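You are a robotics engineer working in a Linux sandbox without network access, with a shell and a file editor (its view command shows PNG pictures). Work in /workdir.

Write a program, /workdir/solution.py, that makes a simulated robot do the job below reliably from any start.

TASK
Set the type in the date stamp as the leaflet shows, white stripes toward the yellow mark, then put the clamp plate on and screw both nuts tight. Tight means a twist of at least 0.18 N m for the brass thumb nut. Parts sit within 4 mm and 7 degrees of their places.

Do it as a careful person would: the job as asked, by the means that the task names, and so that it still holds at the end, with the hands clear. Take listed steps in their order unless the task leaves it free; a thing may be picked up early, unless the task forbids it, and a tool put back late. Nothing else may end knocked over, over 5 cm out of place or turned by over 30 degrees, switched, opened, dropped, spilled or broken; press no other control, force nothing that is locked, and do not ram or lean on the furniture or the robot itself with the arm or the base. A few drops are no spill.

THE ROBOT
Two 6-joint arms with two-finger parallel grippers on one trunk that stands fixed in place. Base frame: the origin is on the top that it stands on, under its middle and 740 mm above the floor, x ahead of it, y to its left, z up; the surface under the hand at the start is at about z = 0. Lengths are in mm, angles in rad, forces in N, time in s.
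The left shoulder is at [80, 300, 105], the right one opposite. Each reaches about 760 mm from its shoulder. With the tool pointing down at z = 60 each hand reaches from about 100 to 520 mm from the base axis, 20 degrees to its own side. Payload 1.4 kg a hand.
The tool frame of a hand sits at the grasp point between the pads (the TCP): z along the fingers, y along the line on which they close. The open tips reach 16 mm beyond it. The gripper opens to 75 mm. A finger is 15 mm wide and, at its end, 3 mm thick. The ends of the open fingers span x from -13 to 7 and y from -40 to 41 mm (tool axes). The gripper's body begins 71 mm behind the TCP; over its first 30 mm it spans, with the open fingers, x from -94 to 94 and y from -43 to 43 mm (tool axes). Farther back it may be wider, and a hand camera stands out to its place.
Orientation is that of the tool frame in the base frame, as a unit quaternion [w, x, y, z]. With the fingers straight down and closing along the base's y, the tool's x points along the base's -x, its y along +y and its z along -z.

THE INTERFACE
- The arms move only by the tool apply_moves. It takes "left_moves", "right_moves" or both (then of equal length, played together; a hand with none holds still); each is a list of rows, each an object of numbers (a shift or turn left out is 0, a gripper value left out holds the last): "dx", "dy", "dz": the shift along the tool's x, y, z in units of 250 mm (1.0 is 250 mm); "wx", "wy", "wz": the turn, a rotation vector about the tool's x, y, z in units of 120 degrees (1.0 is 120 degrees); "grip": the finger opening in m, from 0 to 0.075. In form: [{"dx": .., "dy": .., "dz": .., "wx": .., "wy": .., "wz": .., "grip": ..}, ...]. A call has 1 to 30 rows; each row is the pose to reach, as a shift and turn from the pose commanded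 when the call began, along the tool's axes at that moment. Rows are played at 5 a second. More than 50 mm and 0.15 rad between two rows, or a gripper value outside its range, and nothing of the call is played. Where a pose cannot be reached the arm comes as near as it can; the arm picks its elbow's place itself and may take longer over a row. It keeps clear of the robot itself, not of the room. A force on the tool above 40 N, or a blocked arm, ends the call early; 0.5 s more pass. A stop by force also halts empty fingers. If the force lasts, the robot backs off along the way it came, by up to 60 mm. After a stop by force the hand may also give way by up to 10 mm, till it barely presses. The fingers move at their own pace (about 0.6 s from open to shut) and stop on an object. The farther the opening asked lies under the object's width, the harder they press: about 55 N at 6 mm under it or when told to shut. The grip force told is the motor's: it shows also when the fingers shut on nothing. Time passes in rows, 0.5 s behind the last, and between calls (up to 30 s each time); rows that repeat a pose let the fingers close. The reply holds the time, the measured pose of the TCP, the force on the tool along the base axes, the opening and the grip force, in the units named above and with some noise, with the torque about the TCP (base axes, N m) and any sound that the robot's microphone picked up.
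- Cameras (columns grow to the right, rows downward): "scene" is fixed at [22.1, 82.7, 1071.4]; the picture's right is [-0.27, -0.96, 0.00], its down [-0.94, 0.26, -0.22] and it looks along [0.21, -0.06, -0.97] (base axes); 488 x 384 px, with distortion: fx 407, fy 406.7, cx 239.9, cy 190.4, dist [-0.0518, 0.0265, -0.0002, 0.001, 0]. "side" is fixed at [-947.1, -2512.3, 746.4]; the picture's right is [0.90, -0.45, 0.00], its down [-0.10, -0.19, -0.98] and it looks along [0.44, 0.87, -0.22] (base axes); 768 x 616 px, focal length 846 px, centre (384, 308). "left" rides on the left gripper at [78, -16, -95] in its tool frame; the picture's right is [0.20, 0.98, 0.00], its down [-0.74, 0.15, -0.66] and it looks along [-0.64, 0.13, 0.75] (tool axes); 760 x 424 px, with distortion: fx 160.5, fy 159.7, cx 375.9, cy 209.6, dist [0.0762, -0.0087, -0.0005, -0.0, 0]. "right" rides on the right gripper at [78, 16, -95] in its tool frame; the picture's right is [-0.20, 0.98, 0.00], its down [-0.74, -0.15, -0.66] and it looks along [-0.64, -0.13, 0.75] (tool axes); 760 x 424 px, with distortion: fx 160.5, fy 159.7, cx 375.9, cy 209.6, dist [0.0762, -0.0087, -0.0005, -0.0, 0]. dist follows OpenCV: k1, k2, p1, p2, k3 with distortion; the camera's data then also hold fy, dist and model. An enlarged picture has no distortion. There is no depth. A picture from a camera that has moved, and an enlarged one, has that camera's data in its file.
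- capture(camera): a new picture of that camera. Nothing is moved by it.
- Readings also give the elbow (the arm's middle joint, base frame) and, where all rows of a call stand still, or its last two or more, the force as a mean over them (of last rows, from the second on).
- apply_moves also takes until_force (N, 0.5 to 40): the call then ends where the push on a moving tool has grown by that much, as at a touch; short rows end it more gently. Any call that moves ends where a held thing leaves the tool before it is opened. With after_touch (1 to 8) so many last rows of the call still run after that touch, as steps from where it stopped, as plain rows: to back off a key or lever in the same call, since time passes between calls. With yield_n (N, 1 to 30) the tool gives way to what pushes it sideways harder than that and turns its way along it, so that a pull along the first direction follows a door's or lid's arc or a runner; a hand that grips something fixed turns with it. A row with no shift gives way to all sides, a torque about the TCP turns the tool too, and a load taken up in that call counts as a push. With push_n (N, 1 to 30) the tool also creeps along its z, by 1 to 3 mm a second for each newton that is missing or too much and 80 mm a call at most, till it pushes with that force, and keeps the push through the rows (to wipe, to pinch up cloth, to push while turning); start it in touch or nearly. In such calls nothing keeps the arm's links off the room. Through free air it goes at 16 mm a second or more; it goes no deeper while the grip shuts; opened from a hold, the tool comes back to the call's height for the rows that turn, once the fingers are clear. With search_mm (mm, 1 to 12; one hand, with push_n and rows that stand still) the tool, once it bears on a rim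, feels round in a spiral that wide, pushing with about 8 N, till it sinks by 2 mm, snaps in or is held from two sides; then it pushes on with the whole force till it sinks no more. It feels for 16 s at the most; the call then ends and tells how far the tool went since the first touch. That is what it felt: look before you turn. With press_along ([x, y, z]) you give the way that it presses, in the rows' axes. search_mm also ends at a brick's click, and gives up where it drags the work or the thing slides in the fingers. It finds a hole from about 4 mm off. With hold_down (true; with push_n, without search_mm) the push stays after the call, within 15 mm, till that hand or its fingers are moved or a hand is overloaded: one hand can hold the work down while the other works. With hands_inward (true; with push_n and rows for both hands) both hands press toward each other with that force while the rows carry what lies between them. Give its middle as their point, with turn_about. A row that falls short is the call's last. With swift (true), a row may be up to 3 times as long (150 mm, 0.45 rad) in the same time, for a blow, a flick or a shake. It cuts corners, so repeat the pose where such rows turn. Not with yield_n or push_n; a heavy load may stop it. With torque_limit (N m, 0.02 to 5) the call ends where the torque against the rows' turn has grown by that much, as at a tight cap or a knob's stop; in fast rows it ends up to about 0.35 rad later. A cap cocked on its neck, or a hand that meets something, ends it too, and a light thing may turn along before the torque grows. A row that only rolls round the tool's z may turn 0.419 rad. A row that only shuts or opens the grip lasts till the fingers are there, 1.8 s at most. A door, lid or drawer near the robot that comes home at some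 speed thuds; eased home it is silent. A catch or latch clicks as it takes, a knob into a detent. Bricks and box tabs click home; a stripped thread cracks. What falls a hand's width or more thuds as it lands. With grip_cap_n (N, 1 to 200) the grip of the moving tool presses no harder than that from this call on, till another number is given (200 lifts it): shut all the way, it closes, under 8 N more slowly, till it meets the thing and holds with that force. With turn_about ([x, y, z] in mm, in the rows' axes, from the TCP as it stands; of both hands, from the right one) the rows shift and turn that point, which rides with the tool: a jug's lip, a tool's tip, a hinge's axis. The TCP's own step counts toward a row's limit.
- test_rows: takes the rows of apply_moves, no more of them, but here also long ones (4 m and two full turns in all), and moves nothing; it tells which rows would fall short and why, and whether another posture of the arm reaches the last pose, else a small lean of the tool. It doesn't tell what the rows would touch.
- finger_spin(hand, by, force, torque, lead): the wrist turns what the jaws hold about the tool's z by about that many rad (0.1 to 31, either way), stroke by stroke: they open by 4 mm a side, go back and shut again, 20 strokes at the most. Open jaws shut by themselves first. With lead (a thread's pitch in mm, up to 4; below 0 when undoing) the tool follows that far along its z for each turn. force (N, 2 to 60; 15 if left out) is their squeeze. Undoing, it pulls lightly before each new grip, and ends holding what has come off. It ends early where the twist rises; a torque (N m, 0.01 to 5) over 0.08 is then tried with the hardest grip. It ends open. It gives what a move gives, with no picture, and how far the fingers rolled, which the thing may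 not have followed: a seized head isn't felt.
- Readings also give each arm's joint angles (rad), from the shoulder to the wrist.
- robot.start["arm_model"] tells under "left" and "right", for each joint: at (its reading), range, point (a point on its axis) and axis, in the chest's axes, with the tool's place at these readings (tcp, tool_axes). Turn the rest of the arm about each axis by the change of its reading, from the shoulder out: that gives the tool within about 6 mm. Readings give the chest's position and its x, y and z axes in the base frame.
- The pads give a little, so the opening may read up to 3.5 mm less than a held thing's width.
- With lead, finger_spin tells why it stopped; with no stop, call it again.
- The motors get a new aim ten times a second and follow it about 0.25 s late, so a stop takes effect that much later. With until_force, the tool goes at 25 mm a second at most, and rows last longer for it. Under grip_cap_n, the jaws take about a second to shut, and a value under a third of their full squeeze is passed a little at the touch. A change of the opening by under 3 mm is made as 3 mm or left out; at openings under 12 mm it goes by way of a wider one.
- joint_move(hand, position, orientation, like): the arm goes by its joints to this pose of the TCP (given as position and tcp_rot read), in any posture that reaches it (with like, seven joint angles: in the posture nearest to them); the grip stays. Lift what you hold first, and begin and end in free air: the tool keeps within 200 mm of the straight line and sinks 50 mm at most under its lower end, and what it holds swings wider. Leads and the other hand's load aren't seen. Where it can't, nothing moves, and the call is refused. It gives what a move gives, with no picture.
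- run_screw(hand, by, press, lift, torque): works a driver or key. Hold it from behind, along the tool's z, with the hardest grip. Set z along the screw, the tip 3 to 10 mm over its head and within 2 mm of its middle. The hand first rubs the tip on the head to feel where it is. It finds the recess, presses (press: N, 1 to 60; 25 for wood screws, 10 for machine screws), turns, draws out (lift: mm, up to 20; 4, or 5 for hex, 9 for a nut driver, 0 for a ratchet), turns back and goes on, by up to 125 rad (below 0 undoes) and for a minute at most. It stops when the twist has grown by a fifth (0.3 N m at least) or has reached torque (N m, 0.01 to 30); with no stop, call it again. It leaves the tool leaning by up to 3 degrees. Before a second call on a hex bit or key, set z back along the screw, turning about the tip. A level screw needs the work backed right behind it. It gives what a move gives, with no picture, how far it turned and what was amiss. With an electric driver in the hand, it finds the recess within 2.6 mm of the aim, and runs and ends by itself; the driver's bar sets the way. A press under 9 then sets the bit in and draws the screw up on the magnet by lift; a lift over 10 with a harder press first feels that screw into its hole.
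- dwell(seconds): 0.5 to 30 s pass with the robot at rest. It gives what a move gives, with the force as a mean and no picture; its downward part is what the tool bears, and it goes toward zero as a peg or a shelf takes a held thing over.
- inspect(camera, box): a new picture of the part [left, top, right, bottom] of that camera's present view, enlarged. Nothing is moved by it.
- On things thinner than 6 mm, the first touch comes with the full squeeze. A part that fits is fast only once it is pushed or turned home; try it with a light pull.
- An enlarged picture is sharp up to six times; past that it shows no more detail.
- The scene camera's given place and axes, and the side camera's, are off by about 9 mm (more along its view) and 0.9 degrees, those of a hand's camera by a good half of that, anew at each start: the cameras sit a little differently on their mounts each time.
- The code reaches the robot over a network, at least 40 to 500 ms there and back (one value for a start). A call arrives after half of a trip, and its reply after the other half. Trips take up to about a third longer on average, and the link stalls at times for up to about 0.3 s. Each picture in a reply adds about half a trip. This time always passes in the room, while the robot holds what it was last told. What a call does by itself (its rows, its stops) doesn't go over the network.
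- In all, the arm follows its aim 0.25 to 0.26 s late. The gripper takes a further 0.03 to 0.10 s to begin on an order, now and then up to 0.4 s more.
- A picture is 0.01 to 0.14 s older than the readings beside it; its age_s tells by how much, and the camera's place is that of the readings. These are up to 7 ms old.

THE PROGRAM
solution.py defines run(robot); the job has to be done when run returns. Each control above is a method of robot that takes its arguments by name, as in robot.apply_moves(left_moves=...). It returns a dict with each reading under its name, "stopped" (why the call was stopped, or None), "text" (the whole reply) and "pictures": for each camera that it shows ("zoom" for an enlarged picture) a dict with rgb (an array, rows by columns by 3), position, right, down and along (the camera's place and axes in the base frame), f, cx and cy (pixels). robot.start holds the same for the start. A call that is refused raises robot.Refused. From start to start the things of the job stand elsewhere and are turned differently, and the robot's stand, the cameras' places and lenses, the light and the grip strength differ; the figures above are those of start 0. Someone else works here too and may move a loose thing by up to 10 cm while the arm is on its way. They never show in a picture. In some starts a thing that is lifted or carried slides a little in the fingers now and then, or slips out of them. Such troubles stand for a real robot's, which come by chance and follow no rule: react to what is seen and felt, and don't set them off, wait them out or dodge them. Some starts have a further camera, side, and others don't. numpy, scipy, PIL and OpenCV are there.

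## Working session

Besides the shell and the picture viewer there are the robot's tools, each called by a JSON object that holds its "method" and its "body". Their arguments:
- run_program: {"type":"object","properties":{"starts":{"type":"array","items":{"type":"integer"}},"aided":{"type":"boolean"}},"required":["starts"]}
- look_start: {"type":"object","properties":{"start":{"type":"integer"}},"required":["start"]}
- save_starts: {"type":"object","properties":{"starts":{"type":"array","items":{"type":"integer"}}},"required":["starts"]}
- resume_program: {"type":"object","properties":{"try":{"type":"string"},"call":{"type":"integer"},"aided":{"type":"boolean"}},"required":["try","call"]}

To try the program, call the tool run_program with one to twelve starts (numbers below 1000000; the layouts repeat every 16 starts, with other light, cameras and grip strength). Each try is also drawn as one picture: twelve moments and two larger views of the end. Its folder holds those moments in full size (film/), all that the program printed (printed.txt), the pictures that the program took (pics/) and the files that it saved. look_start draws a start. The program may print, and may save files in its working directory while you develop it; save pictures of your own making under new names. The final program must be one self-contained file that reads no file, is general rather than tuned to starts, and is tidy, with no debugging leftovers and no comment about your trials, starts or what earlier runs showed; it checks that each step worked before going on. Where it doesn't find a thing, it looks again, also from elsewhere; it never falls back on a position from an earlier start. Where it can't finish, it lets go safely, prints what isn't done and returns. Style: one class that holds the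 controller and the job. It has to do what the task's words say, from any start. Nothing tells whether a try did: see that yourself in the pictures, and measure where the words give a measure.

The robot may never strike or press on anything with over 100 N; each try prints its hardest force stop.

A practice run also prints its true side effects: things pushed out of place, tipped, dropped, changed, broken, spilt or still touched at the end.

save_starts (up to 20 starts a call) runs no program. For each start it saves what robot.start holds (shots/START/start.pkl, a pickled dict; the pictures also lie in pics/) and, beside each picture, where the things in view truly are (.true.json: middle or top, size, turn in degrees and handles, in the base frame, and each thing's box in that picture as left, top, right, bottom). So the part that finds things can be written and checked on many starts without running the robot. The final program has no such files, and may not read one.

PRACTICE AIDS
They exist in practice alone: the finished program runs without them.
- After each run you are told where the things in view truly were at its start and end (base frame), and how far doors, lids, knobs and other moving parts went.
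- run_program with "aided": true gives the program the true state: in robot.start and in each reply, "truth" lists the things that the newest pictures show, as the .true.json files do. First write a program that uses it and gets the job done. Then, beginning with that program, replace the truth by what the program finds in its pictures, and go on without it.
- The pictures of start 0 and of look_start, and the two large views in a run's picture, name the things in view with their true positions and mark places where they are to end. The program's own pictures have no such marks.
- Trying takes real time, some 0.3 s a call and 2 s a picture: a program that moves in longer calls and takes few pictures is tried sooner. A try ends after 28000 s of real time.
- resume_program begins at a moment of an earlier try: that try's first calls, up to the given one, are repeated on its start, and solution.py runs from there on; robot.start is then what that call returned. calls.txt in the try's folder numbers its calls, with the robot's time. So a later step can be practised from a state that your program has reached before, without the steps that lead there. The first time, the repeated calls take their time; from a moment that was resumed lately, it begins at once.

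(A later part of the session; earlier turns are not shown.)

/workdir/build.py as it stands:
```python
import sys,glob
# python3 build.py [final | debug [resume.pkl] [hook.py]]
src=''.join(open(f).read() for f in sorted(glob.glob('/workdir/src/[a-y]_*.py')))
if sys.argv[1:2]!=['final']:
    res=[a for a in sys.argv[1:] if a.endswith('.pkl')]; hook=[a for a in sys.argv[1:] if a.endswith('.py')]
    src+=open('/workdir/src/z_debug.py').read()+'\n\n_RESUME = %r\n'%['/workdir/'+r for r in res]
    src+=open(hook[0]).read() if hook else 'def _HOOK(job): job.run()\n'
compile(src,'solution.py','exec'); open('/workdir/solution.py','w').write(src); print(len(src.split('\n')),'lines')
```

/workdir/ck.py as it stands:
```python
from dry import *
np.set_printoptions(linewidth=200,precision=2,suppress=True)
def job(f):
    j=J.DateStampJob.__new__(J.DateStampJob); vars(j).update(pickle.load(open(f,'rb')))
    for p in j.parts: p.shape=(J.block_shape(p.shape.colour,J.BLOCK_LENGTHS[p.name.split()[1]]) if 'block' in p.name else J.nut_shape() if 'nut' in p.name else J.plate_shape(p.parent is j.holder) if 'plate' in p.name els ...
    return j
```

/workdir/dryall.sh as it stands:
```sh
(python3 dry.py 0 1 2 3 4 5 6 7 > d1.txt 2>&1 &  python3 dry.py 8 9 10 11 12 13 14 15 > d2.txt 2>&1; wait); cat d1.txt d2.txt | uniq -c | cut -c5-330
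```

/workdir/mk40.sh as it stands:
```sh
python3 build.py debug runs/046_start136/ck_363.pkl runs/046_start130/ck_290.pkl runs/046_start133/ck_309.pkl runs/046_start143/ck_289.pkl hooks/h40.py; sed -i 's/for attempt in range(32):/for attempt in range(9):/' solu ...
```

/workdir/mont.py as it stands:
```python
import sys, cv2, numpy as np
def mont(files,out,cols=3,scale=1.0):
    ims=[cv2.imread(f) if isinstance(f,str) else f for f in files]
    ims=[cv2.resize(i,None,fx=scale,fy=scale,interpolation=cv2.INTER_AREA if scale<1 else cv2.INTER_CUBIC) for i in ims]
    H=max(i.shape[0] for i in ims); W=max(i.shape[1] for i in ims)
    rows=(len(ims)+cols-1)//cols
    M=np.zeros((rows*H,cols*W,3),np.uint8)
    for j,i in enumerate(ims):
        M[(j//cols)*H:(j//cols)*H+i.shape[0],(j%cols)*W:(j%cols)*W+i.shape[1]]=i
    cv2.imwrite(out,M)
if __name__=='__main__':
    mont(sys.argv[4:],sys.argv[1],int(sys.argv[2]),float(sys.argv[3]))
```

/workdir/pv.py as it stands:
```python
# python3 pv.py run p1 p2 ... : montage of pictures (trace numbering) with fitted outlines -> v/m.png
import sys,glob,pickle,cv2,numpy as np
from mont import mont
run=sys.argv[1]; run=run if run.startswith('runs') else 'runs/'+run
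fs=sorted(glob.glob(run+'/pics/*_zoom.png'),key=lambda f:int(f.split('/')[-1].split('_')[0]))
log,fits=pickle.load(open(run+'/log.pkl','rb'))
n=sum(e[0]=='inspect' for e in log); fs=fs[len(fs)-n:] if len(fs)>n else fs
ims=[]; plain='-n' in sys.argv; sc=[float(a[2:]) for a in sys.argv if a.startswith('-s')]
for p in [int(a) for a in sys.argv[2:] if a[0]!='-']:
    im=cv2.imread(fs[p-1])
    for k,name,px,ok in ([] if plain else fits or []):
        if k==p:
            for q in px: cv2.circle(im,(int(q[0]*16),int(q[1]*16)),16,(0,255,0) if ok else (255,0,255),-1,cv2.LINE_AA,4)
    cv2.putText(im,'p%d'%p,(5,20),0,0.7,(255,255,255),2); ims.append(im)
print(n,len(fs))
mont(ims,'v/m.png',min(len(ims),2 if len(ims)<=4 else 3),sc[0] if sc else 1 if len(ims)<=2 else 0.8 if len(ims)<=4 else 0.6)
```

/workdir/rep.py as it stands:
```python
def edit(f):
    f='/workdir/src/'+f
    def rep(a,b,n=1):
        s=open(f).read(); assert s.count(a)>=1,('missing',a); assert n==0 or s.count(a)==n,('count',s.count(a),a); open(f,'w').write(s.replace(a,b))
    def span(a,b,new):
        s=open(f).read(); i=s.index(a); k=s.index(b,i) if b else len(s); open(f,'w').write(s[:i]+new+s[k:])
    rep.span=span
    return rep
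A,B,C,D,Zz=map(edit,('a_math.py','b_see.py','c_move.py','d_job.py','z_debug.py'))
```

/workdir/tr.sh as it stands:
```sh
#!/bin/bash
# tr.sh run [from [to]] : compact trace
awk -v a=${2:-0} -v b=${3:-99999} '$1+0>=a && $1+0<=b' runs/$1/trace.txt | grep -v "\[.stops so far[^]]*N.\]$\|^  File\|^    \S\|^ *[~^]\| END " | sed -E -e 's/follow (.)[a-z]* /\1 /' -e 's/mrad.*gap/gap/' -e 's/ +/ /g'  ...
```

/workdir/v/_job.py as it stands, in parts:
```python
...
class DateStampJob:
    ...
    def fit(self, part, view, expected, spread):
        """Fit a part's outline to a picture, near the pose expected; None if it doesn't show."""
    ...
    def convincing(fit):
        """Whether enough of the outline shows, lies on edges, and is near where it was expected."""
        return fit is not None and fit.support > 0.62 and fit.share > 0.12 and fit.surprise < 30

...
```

View /workdir/v/m1.png

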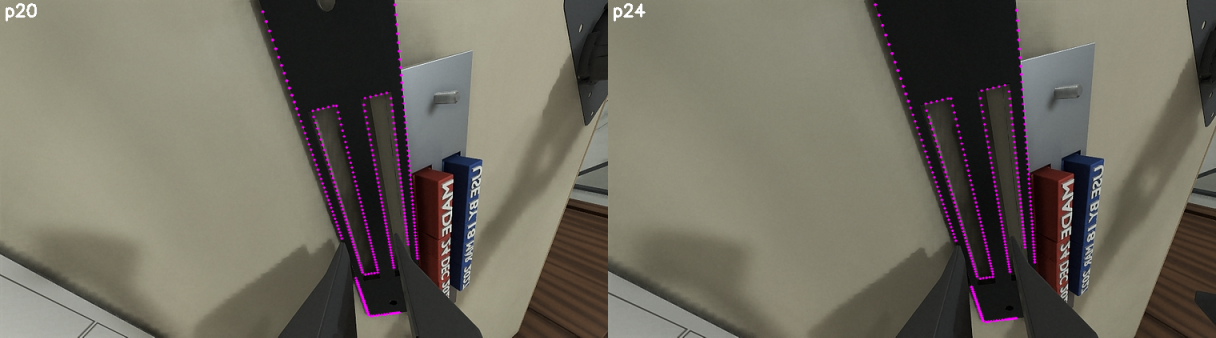

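View /workdir/v/m2.png

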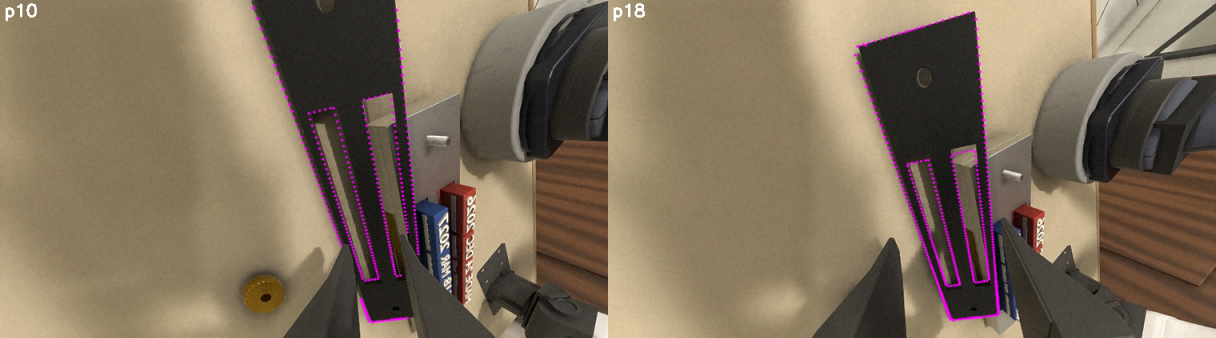

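```bash
cd /workdir && python3 - <<'E'
from rep import *
B('''    def convincing(fit):''','''    def convincing(fit, support=0.62):''')
B('''        return fit is not None and fit.support > 0.62 and fit.share > 0.12 and fit.surprise < 30''','''        return fit is not None and fit.support > support and fit.share > 0.12 and fit.surprise < 30''')
B('''        fits = [fit for fit in fits if self.convincing(fit)]
''','''        # Little may show of the windows of a plate that has fallen against something.
        dim = part is self.plate and part.upset and part.parent is not self.holder
        fits = [fit for fit in fits if self.convincing(fit, 0.42 if dim else 0.62)]
''')
E
awk 'length>100 {print FILENAME": "FNR": "length}' src/[a-d]*.py; bash mk40.sh; W=330 ./tr.sh 052_start130 | grep REPLY | head -3;  W=150 ./tr.sh 052_start130 | sed -n '/ 68 p28/,/ 73 p/p' | head -20
```

```text
2359 lines
 71 p28 402.3 REPLY apply_moves ["right hand out of reach, approached as far as the arm can: row 1 (row 1: the arm can't take that pose from this posture; short by 0.0 mm and 0.07 rad)"]
 81 p32 411.3 REPLY apply_moves ["right hand out of reach, approached as far as the arm can: row 1 (row 1: the arm can't take that pose from this posture; short by 0.0 mm and 0.052 rad)"]
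 68 p28 397.8 fit clamp plate right sup 0.51 share 0.72 surp 5.7 [-3. -1. 0.2 -4.3 0.7 0.2]
 68 p28 397.8 look right clamp plate False [310. 94. 18.2 38.2 15.1 41.3] facing 0
 68 p28 397.8 PRINT T the clamp plate isn't where it was
 68 p28 397.8 > recover left
 68 p28 397.8 > recover right
 69 p28 399.2 grip right 36.2 36.1
 70 p28 400.5 PRINT T the right arm stopped short
 70 p28 400.5 > recover left
 70 p28 400.5 > recover right
 71 p28 402.3 REPLY apply_moves ["right hand out of reach, approached as far as the arm can: row 1 (row 1: the arm can't take that pose from this post
 71 p28 402.3 PRINT T the right arm stopped short
 71 p28 402.3 > recover left
 71 p28 402.3 > recover right
 72 p28 403.2 grip right 48.1 48.1
 73 p28 404.1 PRINT T the right arm stopped short
```

{"method": "resume_program", "body": {"try": "046_start133", "call": 309}}

```text
start 133: the program ran to its end; ended at 788 s after 370 calls; force stops 0; side effects: none; picture: runs/055_start133/film.png
truly, at the start (base frame, mm): type holder middle [145.0, 49.0, 24.0], turned 69.0 degrees; red word block middle [302.0, 163.0, 17.0], turned -30.0 degrees; red day block middle [393.0, -324.0, 17.0], turned 100.0 degrees; red month block middle [425.0, 335.0, 17.0], turned 104.0 degrees; red year block middle [491.0, -83.0, 17.0], turned -75.0 degrees; blue word block middle [486.0, -335.0, 17.0], turned 98.0 degrees; blue day block middle [542.0, 203.0, 17.0], turned -84.0 degrees; blue month block middle [226.0, -338.0, 17.0], turned 18.0 degrees; blue year block middle [467.0, 41.0, 17.0], turned -121.0 degrees; clamp plate middle [387.0, -96.0, 4.0], turned -84.0 degrees; brass thumb nut middle [259.0, -53.0, 7.0], turned 19.0 degrees; brass thumb nut middle [148.0,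 -290.0, 7.0], turned -140.0 degrees; date stamp leaflet middle [629.0, -50.0, 133.0], turned -90.0 degrees
truly, at the end (base frame, mm): type holder middle [145.0, 49.0, 24.0], turned 69.0 degrees; red word block middle [146.0, 94.0, 37.0], turned 69.0 degrees; red day block middle [135.0, 63.0, 37.0], turned 69.0 degrees; red month block middle [126.0, 41.0, 37.0], turned 69.0 degrees; red year block middle [114.0, 10.0, 37.0], turned 69.0 degrees; blue word block middle [175.0, 82.0, 37.0], turned 69.0 degrees; blue day block middle [162.0, 52.0, 37.0], turned 69.0 degrees; blue month block middle [154.0, 30.0, 37.0], turned 69.0 degrees; blue year block middle [143.0, 0.0, 37.0], turned 69.0 degrees; clamp plate middle [144.0, 48.0, 34.0], turned -111.0 degrees; brass thumb nut middle [263.0, -63.0, 7.0], turned 13.0 degrees; brass thumb nut middle [155.0, 84.0, 57.0], turned 139.0 degrees
TOOK clamp plate tries 1 11 s
DROP clamp plate [-74.6 -52.6  62.    0.    0.  174.3]
TOOK clamp plate tries 1 23 s
SET DOWN True
TOOK clamp plate tries 1 12 s
DROP clamp plate [ 32.5 -30.5  62.    0.    0.   46. ]
TOOK clamp plate tries 1 20 s
DROP clamp plate [132.9  45.9  62.    0.    0.  116.3]
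T the left arm stopped short
TOOK clamp plate tries 1 17 s
DROP clamp plate [ 92.8  12.5  62.    0.    0.  145.1]
Trouble: the left arm stopped short.
Trouble: the left arm stopped short.
Trouble: the left arm stopped short.
TOOK nut 1 tries 1 19 s
DROP nut 1 [-81.8 -14.4  60.    0.    0.   -9.7]
TOOK nut 1 tries 1 20 s
DROP nut 1 [ 67.   -1.   60.    0.    0.  141.7]
TOOK nut 1 tries 2 58 s
DROP nut 1 [ 33.7   1.9  60.    0.    0.  128. ]
L not found: nut 1
FAILED nut 1
sim 784 s, wall 845 s, 370 calls
```

```bash
cd /workdir && W=230 ./tr.sh 055_start133 | grep -B7 -A2 "stopped short" | cut -c1-230 | head -64; sed -n 130,262p src/c_move.py
```

```text
 85 p29 450.0 look left clamp plate True [148.6 182.1 26.2 -33.8 -8.2 27.4] facing 0
 85 p29 450.0 settle left [-0.4 -0.6 -0.3] [0.8 0.7 0.8] lag [ 3. -2. -3. 7. 10. 6.]
 86 p29 451.5 l [201.1 227.7 46.8] err [ 0.6 1.4 -0.2] gap 70.0 F [-0.5, 1.6, 1.6] M -0.04
 87 p29 452.8 l [200.8 220.9 37.5] err [ 0.1 0. -0.8] gap 70.0 F [-0.1, 2.5, 1.7] M -0.09
 87 p29 452.8 settle left [ 0.3 -0.4 -0.7] [ 0.3 -0. 0.3] lag [ 2. -4. -7. 6. 15. 1.]
 88 p29 454.4 grip left 0 57.1
 89 p29 455.5 REPLY apply_moves ['stopped in row 2 (left hand): the held thing left the tool; the commanded pose is now the measured one']
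 89 p29 455.5 PRINT T the left arm stopped short
 89 p29 455.5 PRINT TOOK clamp plate tries 1 17 s
 92 p29 466.2 l [108.7 101.3 77.6] err [-1.3 0.1 -0.6] gap 0.0 F [1.2, 0.6, 2.6] M 0.01
--
 138 p52 536.2 look left clamp plate True [ 182.4 194. 19.8 10.5 -47.6 -144.8] facing 0
 139 p52 538.0 l [224.4 244.9 54.4] err [ 1. -0.9 -0.2] gap 66.4 F [-1.5, 1.6, 3.5] M -0.1
 140 p53 538.0 fit clamp plate left sup 0.53 share 0.67 surp 0.6 [-0.2 0.2 -1.1 -1.1 -0.2 -0.2]
 140 p53 538.0 look left clamp plate True [ 182.9 193.4 19.1 9.9 -46.2 -145.4] facing 0
 140 p53 538.0 settle left [-0.2 -0.1 0.9] [-1.2 0.1 -0.1] lag [-8. -7. -7. 1. -8. -2.]
 141 p53 539.5 l [228.5 235. 38.7] err [-0.5 -0.3 -0.8] gap 66.4 F [0.1, 1.4, 2.3] M -0.08
 142 p53 540.6 l [230.2 232.7 35.1] err [-1.1 2.1 4.5] gap 66.4 F [-5.8, 6.1, 9.4] M -0.03
 144 p53 542.4 PRINT Trouble: the left arm stopped short.
 144 p53 542.4 > recover left
 145 p53 544.0 l [229.8 227.5 77.4] err [ 0.1 -4.6 -12.6] gap 66.4 F [-0.1, -0.1, -2.7] M 0.0
--
 150 p55 547.7 look left clamp plate True [ 182. 193.6 19. 11. -45.4 -145.7] facing 0
 151 p55 549.2 l [196.8 231.4 55.9] err [0.1 1.3 0.4] gap 66.4 F [0.7, 2.8, 0.6] M -0.07
 152 p56 549.2 fit clamp plate left sup 0.49 share 0.80 surp 0.5 [ 0.6 1. -0.4 0.3 -0.3 -0.2]
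 152 p56 549.2 look left clamp plate True [ 182.1 192.6 19.1 10.9 -45.7 -145.8] facing 0
 153 p56 550.4 settle left [ 0.1 -0.7 -0.2] [-0.3 0.2 0.2] lag [11. -8. -5. 8. 8. 11.]
 154 p56 551.5 l [201.4 220.4 40.9] err [-0.3 0.3 0.2] gap 66.4 F [-0.8, 3.0, 2.9] M -0.08
 155 p56 552.8 l [202.1 217.7 35. ] err [-1.9 2.2 3.2] gap 66.4 F [-3.8, 8.2, 9.0] M -0.02
 157 p56 554.6 PRINT Trouble: the left arm stopped short.
 157 p56 554.6 > recover left
 158 p56 556.3 PRINT Trouble: the left arm stopped short.
 158 p56 556.3 > recover left
 159 p56 557.2 l [203.6 210.5 96. ] err [ 0.4 -1. 6. ] gap 66.4 F [-1.1, -1.9, -3.5] M 0.03
        """Use a control of the robot and take in its readings."""
        try:
            reply = getattr(self.robot, control)(**arguments)
        except self.robot.Refused as refusal:
            raise RuntimeError(f"{control} was refused: {refusal}") from refusal
        for arm in self.arms:
            self.read(arm, reply)
        return reply

    def play(self, arm, commands, gap=None, **options):
        """Command these joint readings, one a row; tells whether no torque limit ended the move."""
        twisting = "torque_limit" in options
        for first in range(0, len(commands), 22):
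            path = np.array([arm.command, *commands[first:first + 22]])
            tools = arm_frames(arm.base, path)[-1]
            steps = np.array([between(tools[0], tool) for tool in tools[1:]])
            steps /= np.repeat([250, np.radians(120)], 3)
            rows = [dict(zip(("dx", "dy", "dz", "wx", "wy", "wz"), row)) for row in steps.tolist()]
            if gap is not None:
                rows[0]["grip"] = min(float(gap), 75) / 1000
            reply = self.call("apply_moves", **{arm.name + "_moves": rows}, **options)
            arm.command = path[-1]
            if (reply["stopped"] or "out of reach" in reply["text"]
                    or abs(arm.reading - arm.command).max() > (0.3 if twisting else 0.09)):
                arm.command, arm.astray = arm.reading, True
                if "would meet" in reply["text"]:
                    self.shy_away(arm, path)
                elif twisting:
                    return False
                raise RuntimeError(f"the {arm.name} arm stopped short")
        return True

    def shy_away(self, arm, path):
        """The robot wouldn't come closer to itself: note the place, and go back a little."""
        here = self.posture(arm)
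        arm.refusals.append((here, max(self.own_clearance(arm, here, arm.gap), 0) + 5))
        self.regain(arm, path[max(norm(path - arm.reading, axis=1).argmin() - 2, 0)])

    def follow(self, arm, postures, gap=None, pace=38, free=True, **options):
        """Move through true postures. Each joint's command leads by what friction holds it back."""
        path = np.array([arm.reading, *(np.array(postures) - arm.offset - arm.drift)])
        extreme = turning = arm.reading
        commands = [arm.command]
        for aim in self.subdivide(arm, path, pace, 0.125)[1:]:
            ahead = (aim - extreme) * (2 * arm.rising - 1)
            turns = ahead < -0.003
            arm.rising = arm.rising ^ turns
            turning = np.where(turns, extreme, turning)
            extreme = np.where(turns | (ahead > 0), aim, extreme)
            commands.append(aim - arm.lag[arm.rising, range(6)])
        arrived = self.play(arm, self.subdivide(arm, commands, 47, 0.142)[1:], gap, **options)
        if free and abs(arm.reading - aim).max() < 0.025:
            surprise = np.where(abs(aim - turning) > 0.006, arm.reading - aim, 0)
            arm.lag += 0.1 * surprise
            arm.lag[arm.rising, range(6)] += 0.15 * surprise
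        return arrived

    def settle(self, arm, target, tolerance=0.7):
        """Nudge the joints that fall short of a pose nearby: they stick and slip."""
        for _ in range(4):
            miss = between(self.where(arm), target)
            if norm(miss * (1, 1, 0, 30, 30, 60)) < tolerance and abs(miss[2]) < 2:
                return
            need = self.reach(arm, target) - self.posture(arm)
            back = need * (2 * arm.rising - 1) < 0
            turns = back & (abs(need) > 0.0025)
            arm.rising = arm.rising ^ turns
            lead = np.where(turns, -0.7 * arm.lag[arm.rising, range(6)], arm.command - arm.reading)
            self.play(arm, [arm.reading + lead + need * (turns | ~back)])

    def reach(self, arm, tool):
        posture = arm_joints(arm.base, tool)
        if self.leeway(arm, posture).min() < 0.004:
            raise RuntimeError(f"a pose is out of the {arm.name} arm's reach")
        return posture

    def glide(self, arm, target, gap=None, pace=10, free=True):
        """Move the tool along a straight line."""
        here = self.where(arm)
        step = between(here, target)
        count = int(max(norm(step[:3]) / pace, norm(step[3:]) / 0.1)) + 1
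        tools = np.array([moved(here, step * k / count) for k in range(1, count + 1)])
        self.follow(arm, self.reach(arm, tools), gap, 1.2 * pace, free)

    def rise(self, arm, height):
        """Lift the tool straight up; where its reach ends, the shoulder does the rest."""
        heights = np.linspace(0, height, int(height / 12) + 2)
        postures = [self.posture(arm)]
        for step in heights[1:]:
            posture = arm_joints(arm.base, pose(step * Z) @ self.where(arm))
            if self.leeway(arm, posture) < 0.01:
                distance = norm((self.where(arm) - arm.base)[:2, 3])
                posture = postures[-1] - heights[1] / distance * np.eye(6)[1]
            postures.append(posture)
        self.follow(arm, postures[1:], pace=15, free=False)

    def grip(self, arm, gap):
        self.play(arm, [arm.command], gap)

    def regain(self, arm, readings=None):
        """After a stop the commanded pose isn't known; a move by the joints sets it anew."""
        if arm.astray:
            tool = arm_frames(arm.base, arm.reading if readings is None else readings)[-1]
            orientation = np.roll(Rotation.from_matrix(tool[:3, :3]).as_quat(), 1)
            self.call("joint_move", hand=arm.name, position=tool[:3, 3].tolist(),
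                      orientation=orientation.tolist(), like=list(arm.angles))
            arm.command, arm.astray = arm_joints(arm.base, tool), False

    def make_way(self, arm, postures):
        """Move the other arm off if it is near these postures."""
        other = self.partner(arm)
        others = stretch(self.spheres(other, self.posture(other), other.gap), MOVING_PART)
        if apart(*self.spheres(arm, np.array(postures), 75), *others).min() < 50:
            self.park(other, away_from=postures)

    def travel(self, arm, goal, gap=None):
        """Go to a posture, round all that is in the way; the other arm makes way if it has to."""
        self.regain(arm)
        width = max(arm.gap, gap or 0)
        self.make_way(arm, [goal])
        path = self.route(arm, goal, width)
        if path is None:
            straight = self.subdivide(arm, [self.posture(arm), goal], 80, 1)
            self.park(self.partner(arm), away_from=straight)
            path = self.route(arm, goal, width)
        if path is None:
            raise RuntimeError(f"no way is free for the {arm.name} arm")
        self.follow(arm, path, gap)

    def park(self, arm, swing=0.0, away_from=()):
        """Fold an arm up, swung about that far inward, and clear of these postures of the other."""
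        self.regain(arm)
        other = self.partner(arm)
```

```bash
cd /workdir && W=150 ./tr.sh 055_start133 | awk '/DROP nut/{n++} n>=3' | grep -vE "recover| l \[| r \[" | head -30
```

```text
 298 p102 740.3 PRINT DROP nut 1 [ 33.7 1.9 60. 0. 0. 128. ]
 299 p102 741.8 > search
 299 p102 741.8 > discover scene
 304 p107 741.8 > park left 0
 305 p107 747.0 > park right 0
 305 p107 747.0 > discover scene
 307 p109 747.0 fit nut 1 scene sup 0.46 share 1.00 surp 1.3 [-0.5 0.5 11.1 -2.5 -1.5 -0.1]
 307 p109 747.0 fit nut 1 scene None
 307 p109 747.0 fit nut 1 scene None
 307 p109 747.0 identify brass [155. 83. 12.] None None None
 309 p111 747.0 fit nut 1 scene sup 0.52 share 1.00 surp 0.9 [-0. -0.5 8.8 2.2 -1.2 -0.1]
 309 p111 747.0 fit nut 1 scene None
 309 p111 747.0 fit nut 1 scene None
 309 p111 747.0 identify brass [155. 83. 12.] None None None
 311 p113 747.0 fit nut 1 scene sup 0.50 share 1.00 surp 1.1 [-0.7 0.5 10.5 1. -2.2 0.1]
 311 p113 747.0 fit nut 1 scene None
 311 p113 747.0 fit nut 1 scene None
 311 p113 747.0 identify brass [155. 83. 12.] None None None
 313 p115 747.0 > park left 1.1
 314 p115 752.1 > park right -0.5
 315 p115 753.6 > discover scene
 320 p120 753.6 > discover left
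 322 p122 753.6 fit nut 1 left None
 322 p122 753.6 identify brass [164. 49. 12.] None None None
 322 p122 753.6 > discover right
 323 p123 753.6 > park left -0.5
 324 p123 759.0 > park right 1.1
 325 p123 762.3 > discover scene
 327 p125 762.3 fit nut 1 scene sup 0.55 share 1.00 surp 0.9 [-0.1 -0.5 9.3 2.4 -0.9 -0.1]
 327 p125 762.3 fit nut 1 scene sup 0.66 share 0.51 surp 0.4 [ 2.5 -2.8 2.4 1.5 0. -0. ]
```

```bash
cd /workdir && W=150 ./tr.sh 055_start133 | awk '/DROP nut/{n++} n>=3' | grep -E "fit nut.*sup" | head -20;  python3 pv.py 055_start133 109 125 -s1
```

```text
 307 p109 747.0 fit nut 1 scene sup 0.46 share 1.00 surp 1.3 [-0.5 0.5 11.1 -2.5 -1.5 -0.1]
 309 p111 747.0 fit nut 1 scene sup 0.52 share 1.00 surp 0.9 [-0. -0.5 8.8 2.2 -1.2 -0.1]
 311 p113 747.0 fit nut 1 scene sup 0.50 share 1.00 surp 1.1 [-0.7 0.5 10.5 1. -2.2 0.1]
 327 p125 762.3 fit nut 1 scene sup 0.55 share 1.00 surp 0.9 [-0.1 -0.5 9.3 2.4 -0.9 -0.1]
 327 p125 762.3 fit nut 1 scene sup 0.66 share 0.51 surp 0.4 [ 2.5 -2.8 2.4 1.5 0. -0. ]
 329 p127 762.3 fit nut 1 scene sup 0.55 share 1.00 surp 1.0 [-0.6 0.4 9.8 0.5 -2.1 0.1]
 331 p129 762.3 fit nut 1 scene sup 0.44 share 1.00 surp 1.3 [ 0.6 -0.2 11.5 1.6 2. -0.1]
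 336 p134 762.3 fit nut 1 right sup 0.57 share 0.33 surp 1.5 [-1. 1.2 -9.4 -0.7 -2.7 -0. ]
 336 p134 762.3 fit nut 1 right sup 0.51 share 0.73 surp 6.4 [ 6. 6.4 4.1 8.5 -12.2 0.1]
 336 p134 762.3 fit nut 1 right sup 0.41 share 0.96 surp 3.7 [ 0.4 4.5 -11. 8. 5.7 -0. ]
 340 p136 769.7 fit nut 1 scene sup 0.50 share 1.00 surp 1.2 [-0.4 1.1 10.9 -0. -2.4 0.1]
 344 p140 769.7 fit nut 1 scene sup 0.49 share 1.00 surp 1.8 [-0.5 -0.9 13.5 2.8 0.9 0.1]
 348 p144 769.7 fit nut 1 left sup 0.50 share 0.39 surp 3.0 [ -3.3 1.2 -13.5 -1.5 0.4 -0. ]
 348 p144 769.7 fit nut 1 left sup 0.70 share 0.81 surp 0.4 [ 1.3 -0.7 1.2 0.6 -3.8 0. ]
 350 p146 769.7 fit nut 1 right sup 0.63 share 0.28 surp 0.8 [ 3.1 -3.5 3.4 -0.4 3.4 0.1]
 350 p146 769.7 fit nut 1 right sup 0.53 share 0.70 surp 8.8 [ 8.8 10.3 7.5 12.3 -11.1 0. ]
 350 p146 769.7 fit nut 1 right sup 0.49 share 0.70 surp 1.3 [-3.4 -3.1 -9. -0.6 -2.7 -0. ]
 361 p152 784.4 fit nut 1 scene sup 0.56 share 1.00 surp 1.1 [-0.3 -0.6 10.4 2.1 0.6 0. ]
 363 p154 784.4 fit nut 1 scene sup 0.52 share 1.00 surp 1.4 [-0.5 0.3 11.6 0.2 -3. 0. ]
 365 p156 784.4 fit nut 1 scene sup 0.51 share 1.00 surp 1.3 [-0.3 -0.7 11.4 2.4 0.1 0. ]
161 161
```

View /workdir/v/m.png

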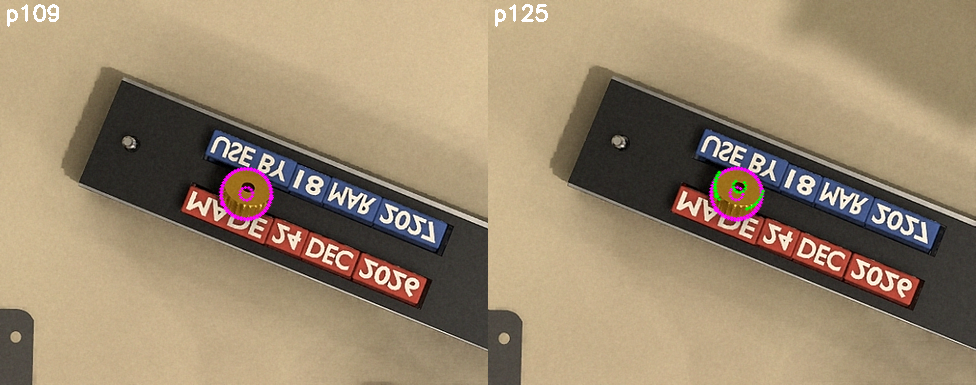

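```bash
cd /workdir && sed -i 's/    return j$/    vars(j).setdefault("screens",[]); return j/' ck.py && python3 build.py && bash dryall.sh | grep -vE "both nuts" | cut -c1-60 && diff <(cut -d' ' -f1,7- d1.old) <(cut -d' ' -f1,7- d1.txt); diff <(cut -d' ' -f1,7- d2.old) <(cut -d' ' -f1,7- d2.txt); ls *.py | tr '\n' ' ' | head -c 300; head -30 ev.py
```

```text
2318 lines
  1 0 sim 395 cpu 16 17 redday:r24 redday:r0 redmon:l0 redye
  1 1 sim 367 cpu 14 16 redday:r0 redmon:l0 redyea:r0 redwor
  1 2 sim 356 cpu 11 16 redday:l0 redmon:l0 redyea:l0 redwor
  1 3 sim 456 cpu 27 21 redday:l0 redmon:r24 redmon:l0 redye
  1 Trouble: there is no room to take the red year block.
  1 4 sim 377 cpu 15 17 redday:l0 redmon:l12 redyea:l0 redye
  1 5 sim 421 cpu 24 18 redday:r0 redmon:l0 redyea:r11 redwo
  1 6 sim 388 cpu 15 16 redday:l0 redmon:l0 redyea:l24 redye
  1 7 sim 456 cpu 25 21 redday:r0 redmon:l24 redyea:l24 redw
  1 8 sim 436 cpu 21 19 redday:r11 redday:l0 redmon:l0 redye
  1 9 sim 399 cpu 15 18 redday:l12 redmon:l24 redmon:l0 redy
  1 10 sim 347 cpu 11 16 redday:l0 redmon:l0 redyea:l0 redwo
  1 11 sim 405 cpu 14 18 redday:r42 redday:l0 redmon:l0 redy
  1 12 sim 362 cpu 13 15 redday:r11 redmon:r0 redyea:r0 redw
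  1 13 sim 383 cpu 12 16 redday:l0 redmon:l0 redmon:l0 redye
  1 14 sim 422 cpu 24 18 redday:l24 redday:l0 redmon:l0 redy
  1 15 sim 367 cpu 11 16 redday:l0 redmon:l0 redyea:l0 redwo
17c17
< 7 redday:r0 redmon:l24 redyea:l24 redwor:r42 redwor:r0 blueda:l11 bluemo:r12 bluemo:r11 blueye:l42 blueye:r11 bluewo:r0 clampp:r0 PUSH:l60 [-39. -93.   0.] PUSH:r55 [-14. -70.   0.] nut1:r42 nut1:r0 r27/0 l35/0 nut2:r24 r18/23 r18/24
---
> 7 redday:r0 redmon:l24 redyea:l24 redwor:r42 redwor:r0 blueda:l11 bluemo:r12 bluemo:r11 blueye:l42 blueye:r11 bluewo:r0 clampp:r0 PUSH:l60 [-39. -93.   0.] PUSH:r55 [-14. -70.   0.] nut1:r42 nut1:r0 r27/0 l35/0 nut2:r24 r18/24 r18/24
build.py ck.py dev.py dry.py dry2.py e1.py e2.py e3.py e4.py e5.py ev.py kin1.py lagdata.py lay.py m1.py m2.py m3.py mont.py off.py pv.py rep.py replay.py rf.py sn.py solution.py t1.py t10.py t11.py t12.py t13.py t14.py t15.py t16.py t17.py t18.py t19.py t2.py t20.py t21.py t22.py t23.py t24.py t25.import pickle,numpy as np,cv2
from dev import *
from scipy.optimize import least_squares
np.set_printoptions(precision=2,suppress=True,linewidth=170)
def camT(z):
    U,_,V=np.linalg.svd(np.array([z['right'],z['down'],z['along']]).T); return T(U@V,z['position'])
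def proj(z,M,P):
    Q=P@M[:3,:3].T+M[:3,3]; return Q[:,:2]/Q[:,2:]*z['f']+[z['cx'],z['cy']],Q[:,2]
def samp(im,u):
    sh=u.shape[:-1]; u=u.reshape(sh[0],-1,2).astype(np.float32)
    return cv2.remap(im,u[...,0],u[...,1],cv2.INTER_LINEAR,borderMode=cv2.BORDER_REPLICATE).reshape(sh)
def segs(d):
    h,a,yi,yo,w=d
    S=[]
    def rect(x0,x1,y0,y1,k):
        c=[(x0,y0),(x1,y0),(x1,y1),(x0,y1)]
        for i in range(4): S.append((np.r_[c[i],h],np.r_[c[(i+1)%4],h],k,int(np.hypot(*np.subtract(c0[k][i],c0[k][(i+1)%4]))/2)))
    c0={0:[(-122,-30),(122,-30),(122,30),(-122,30)],1:[(-66,0),(66,0),(66,20),(-66,20)]}
    rect(-122,122,-w,w,0); rect(-a,a,yi,yo,1); rect(-a,a,-yo,-yi,1)
    P=[];D=[];K=[]
    for A,B,k,n in S:
        t=(np.arange(n)+.5)/n; P.append(A+t[:,None]*(B-A)); D.append(np.tile((B-A)/np.linalg.norm(B-A),(n,1))); K+=[k]*n
    return np.vstack(P),np.vstack(D),np.array(K)
def measure(z,M,d,rad,use):
    P,D,K=segs(d); u,dep=proj(z,M,P); t=proj(z,M,P+D*.1)[0]-u; t/=np.linalg.norm(t,axis=1)[:,None]
    o=proj(z,M,P+np.c_[D[:,1],-D[:,0],0*K]*.1)[0]-u
    n=np.c_[t[:,1],-t[:,0]]; n*=np.sign((n*o).sum(1))[:,None]
    s=np.arange(-rad-3,rad+4); U=u[:,None,None]+n[:,None,None]*s[None,:,None,None]+t[:,None,None]*np.array([-2,0,2])[None,None,:,None]
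    pc=samp(z['c'],U).mean(2); pl=samp(z['l'],U).mean(2); dark=samp(z['bad'],U).max(2)
    gc=pc[:,2:]-pc[:,:-2]; gl=np.abs(pl[:,2:]-pl[:,:-2])
```

```bash
cd /workdir && cp -r src snap/src_056 && tail -3 solution.py
```

```text
_RESUME = []
def _HOOK(job): job.run()
```

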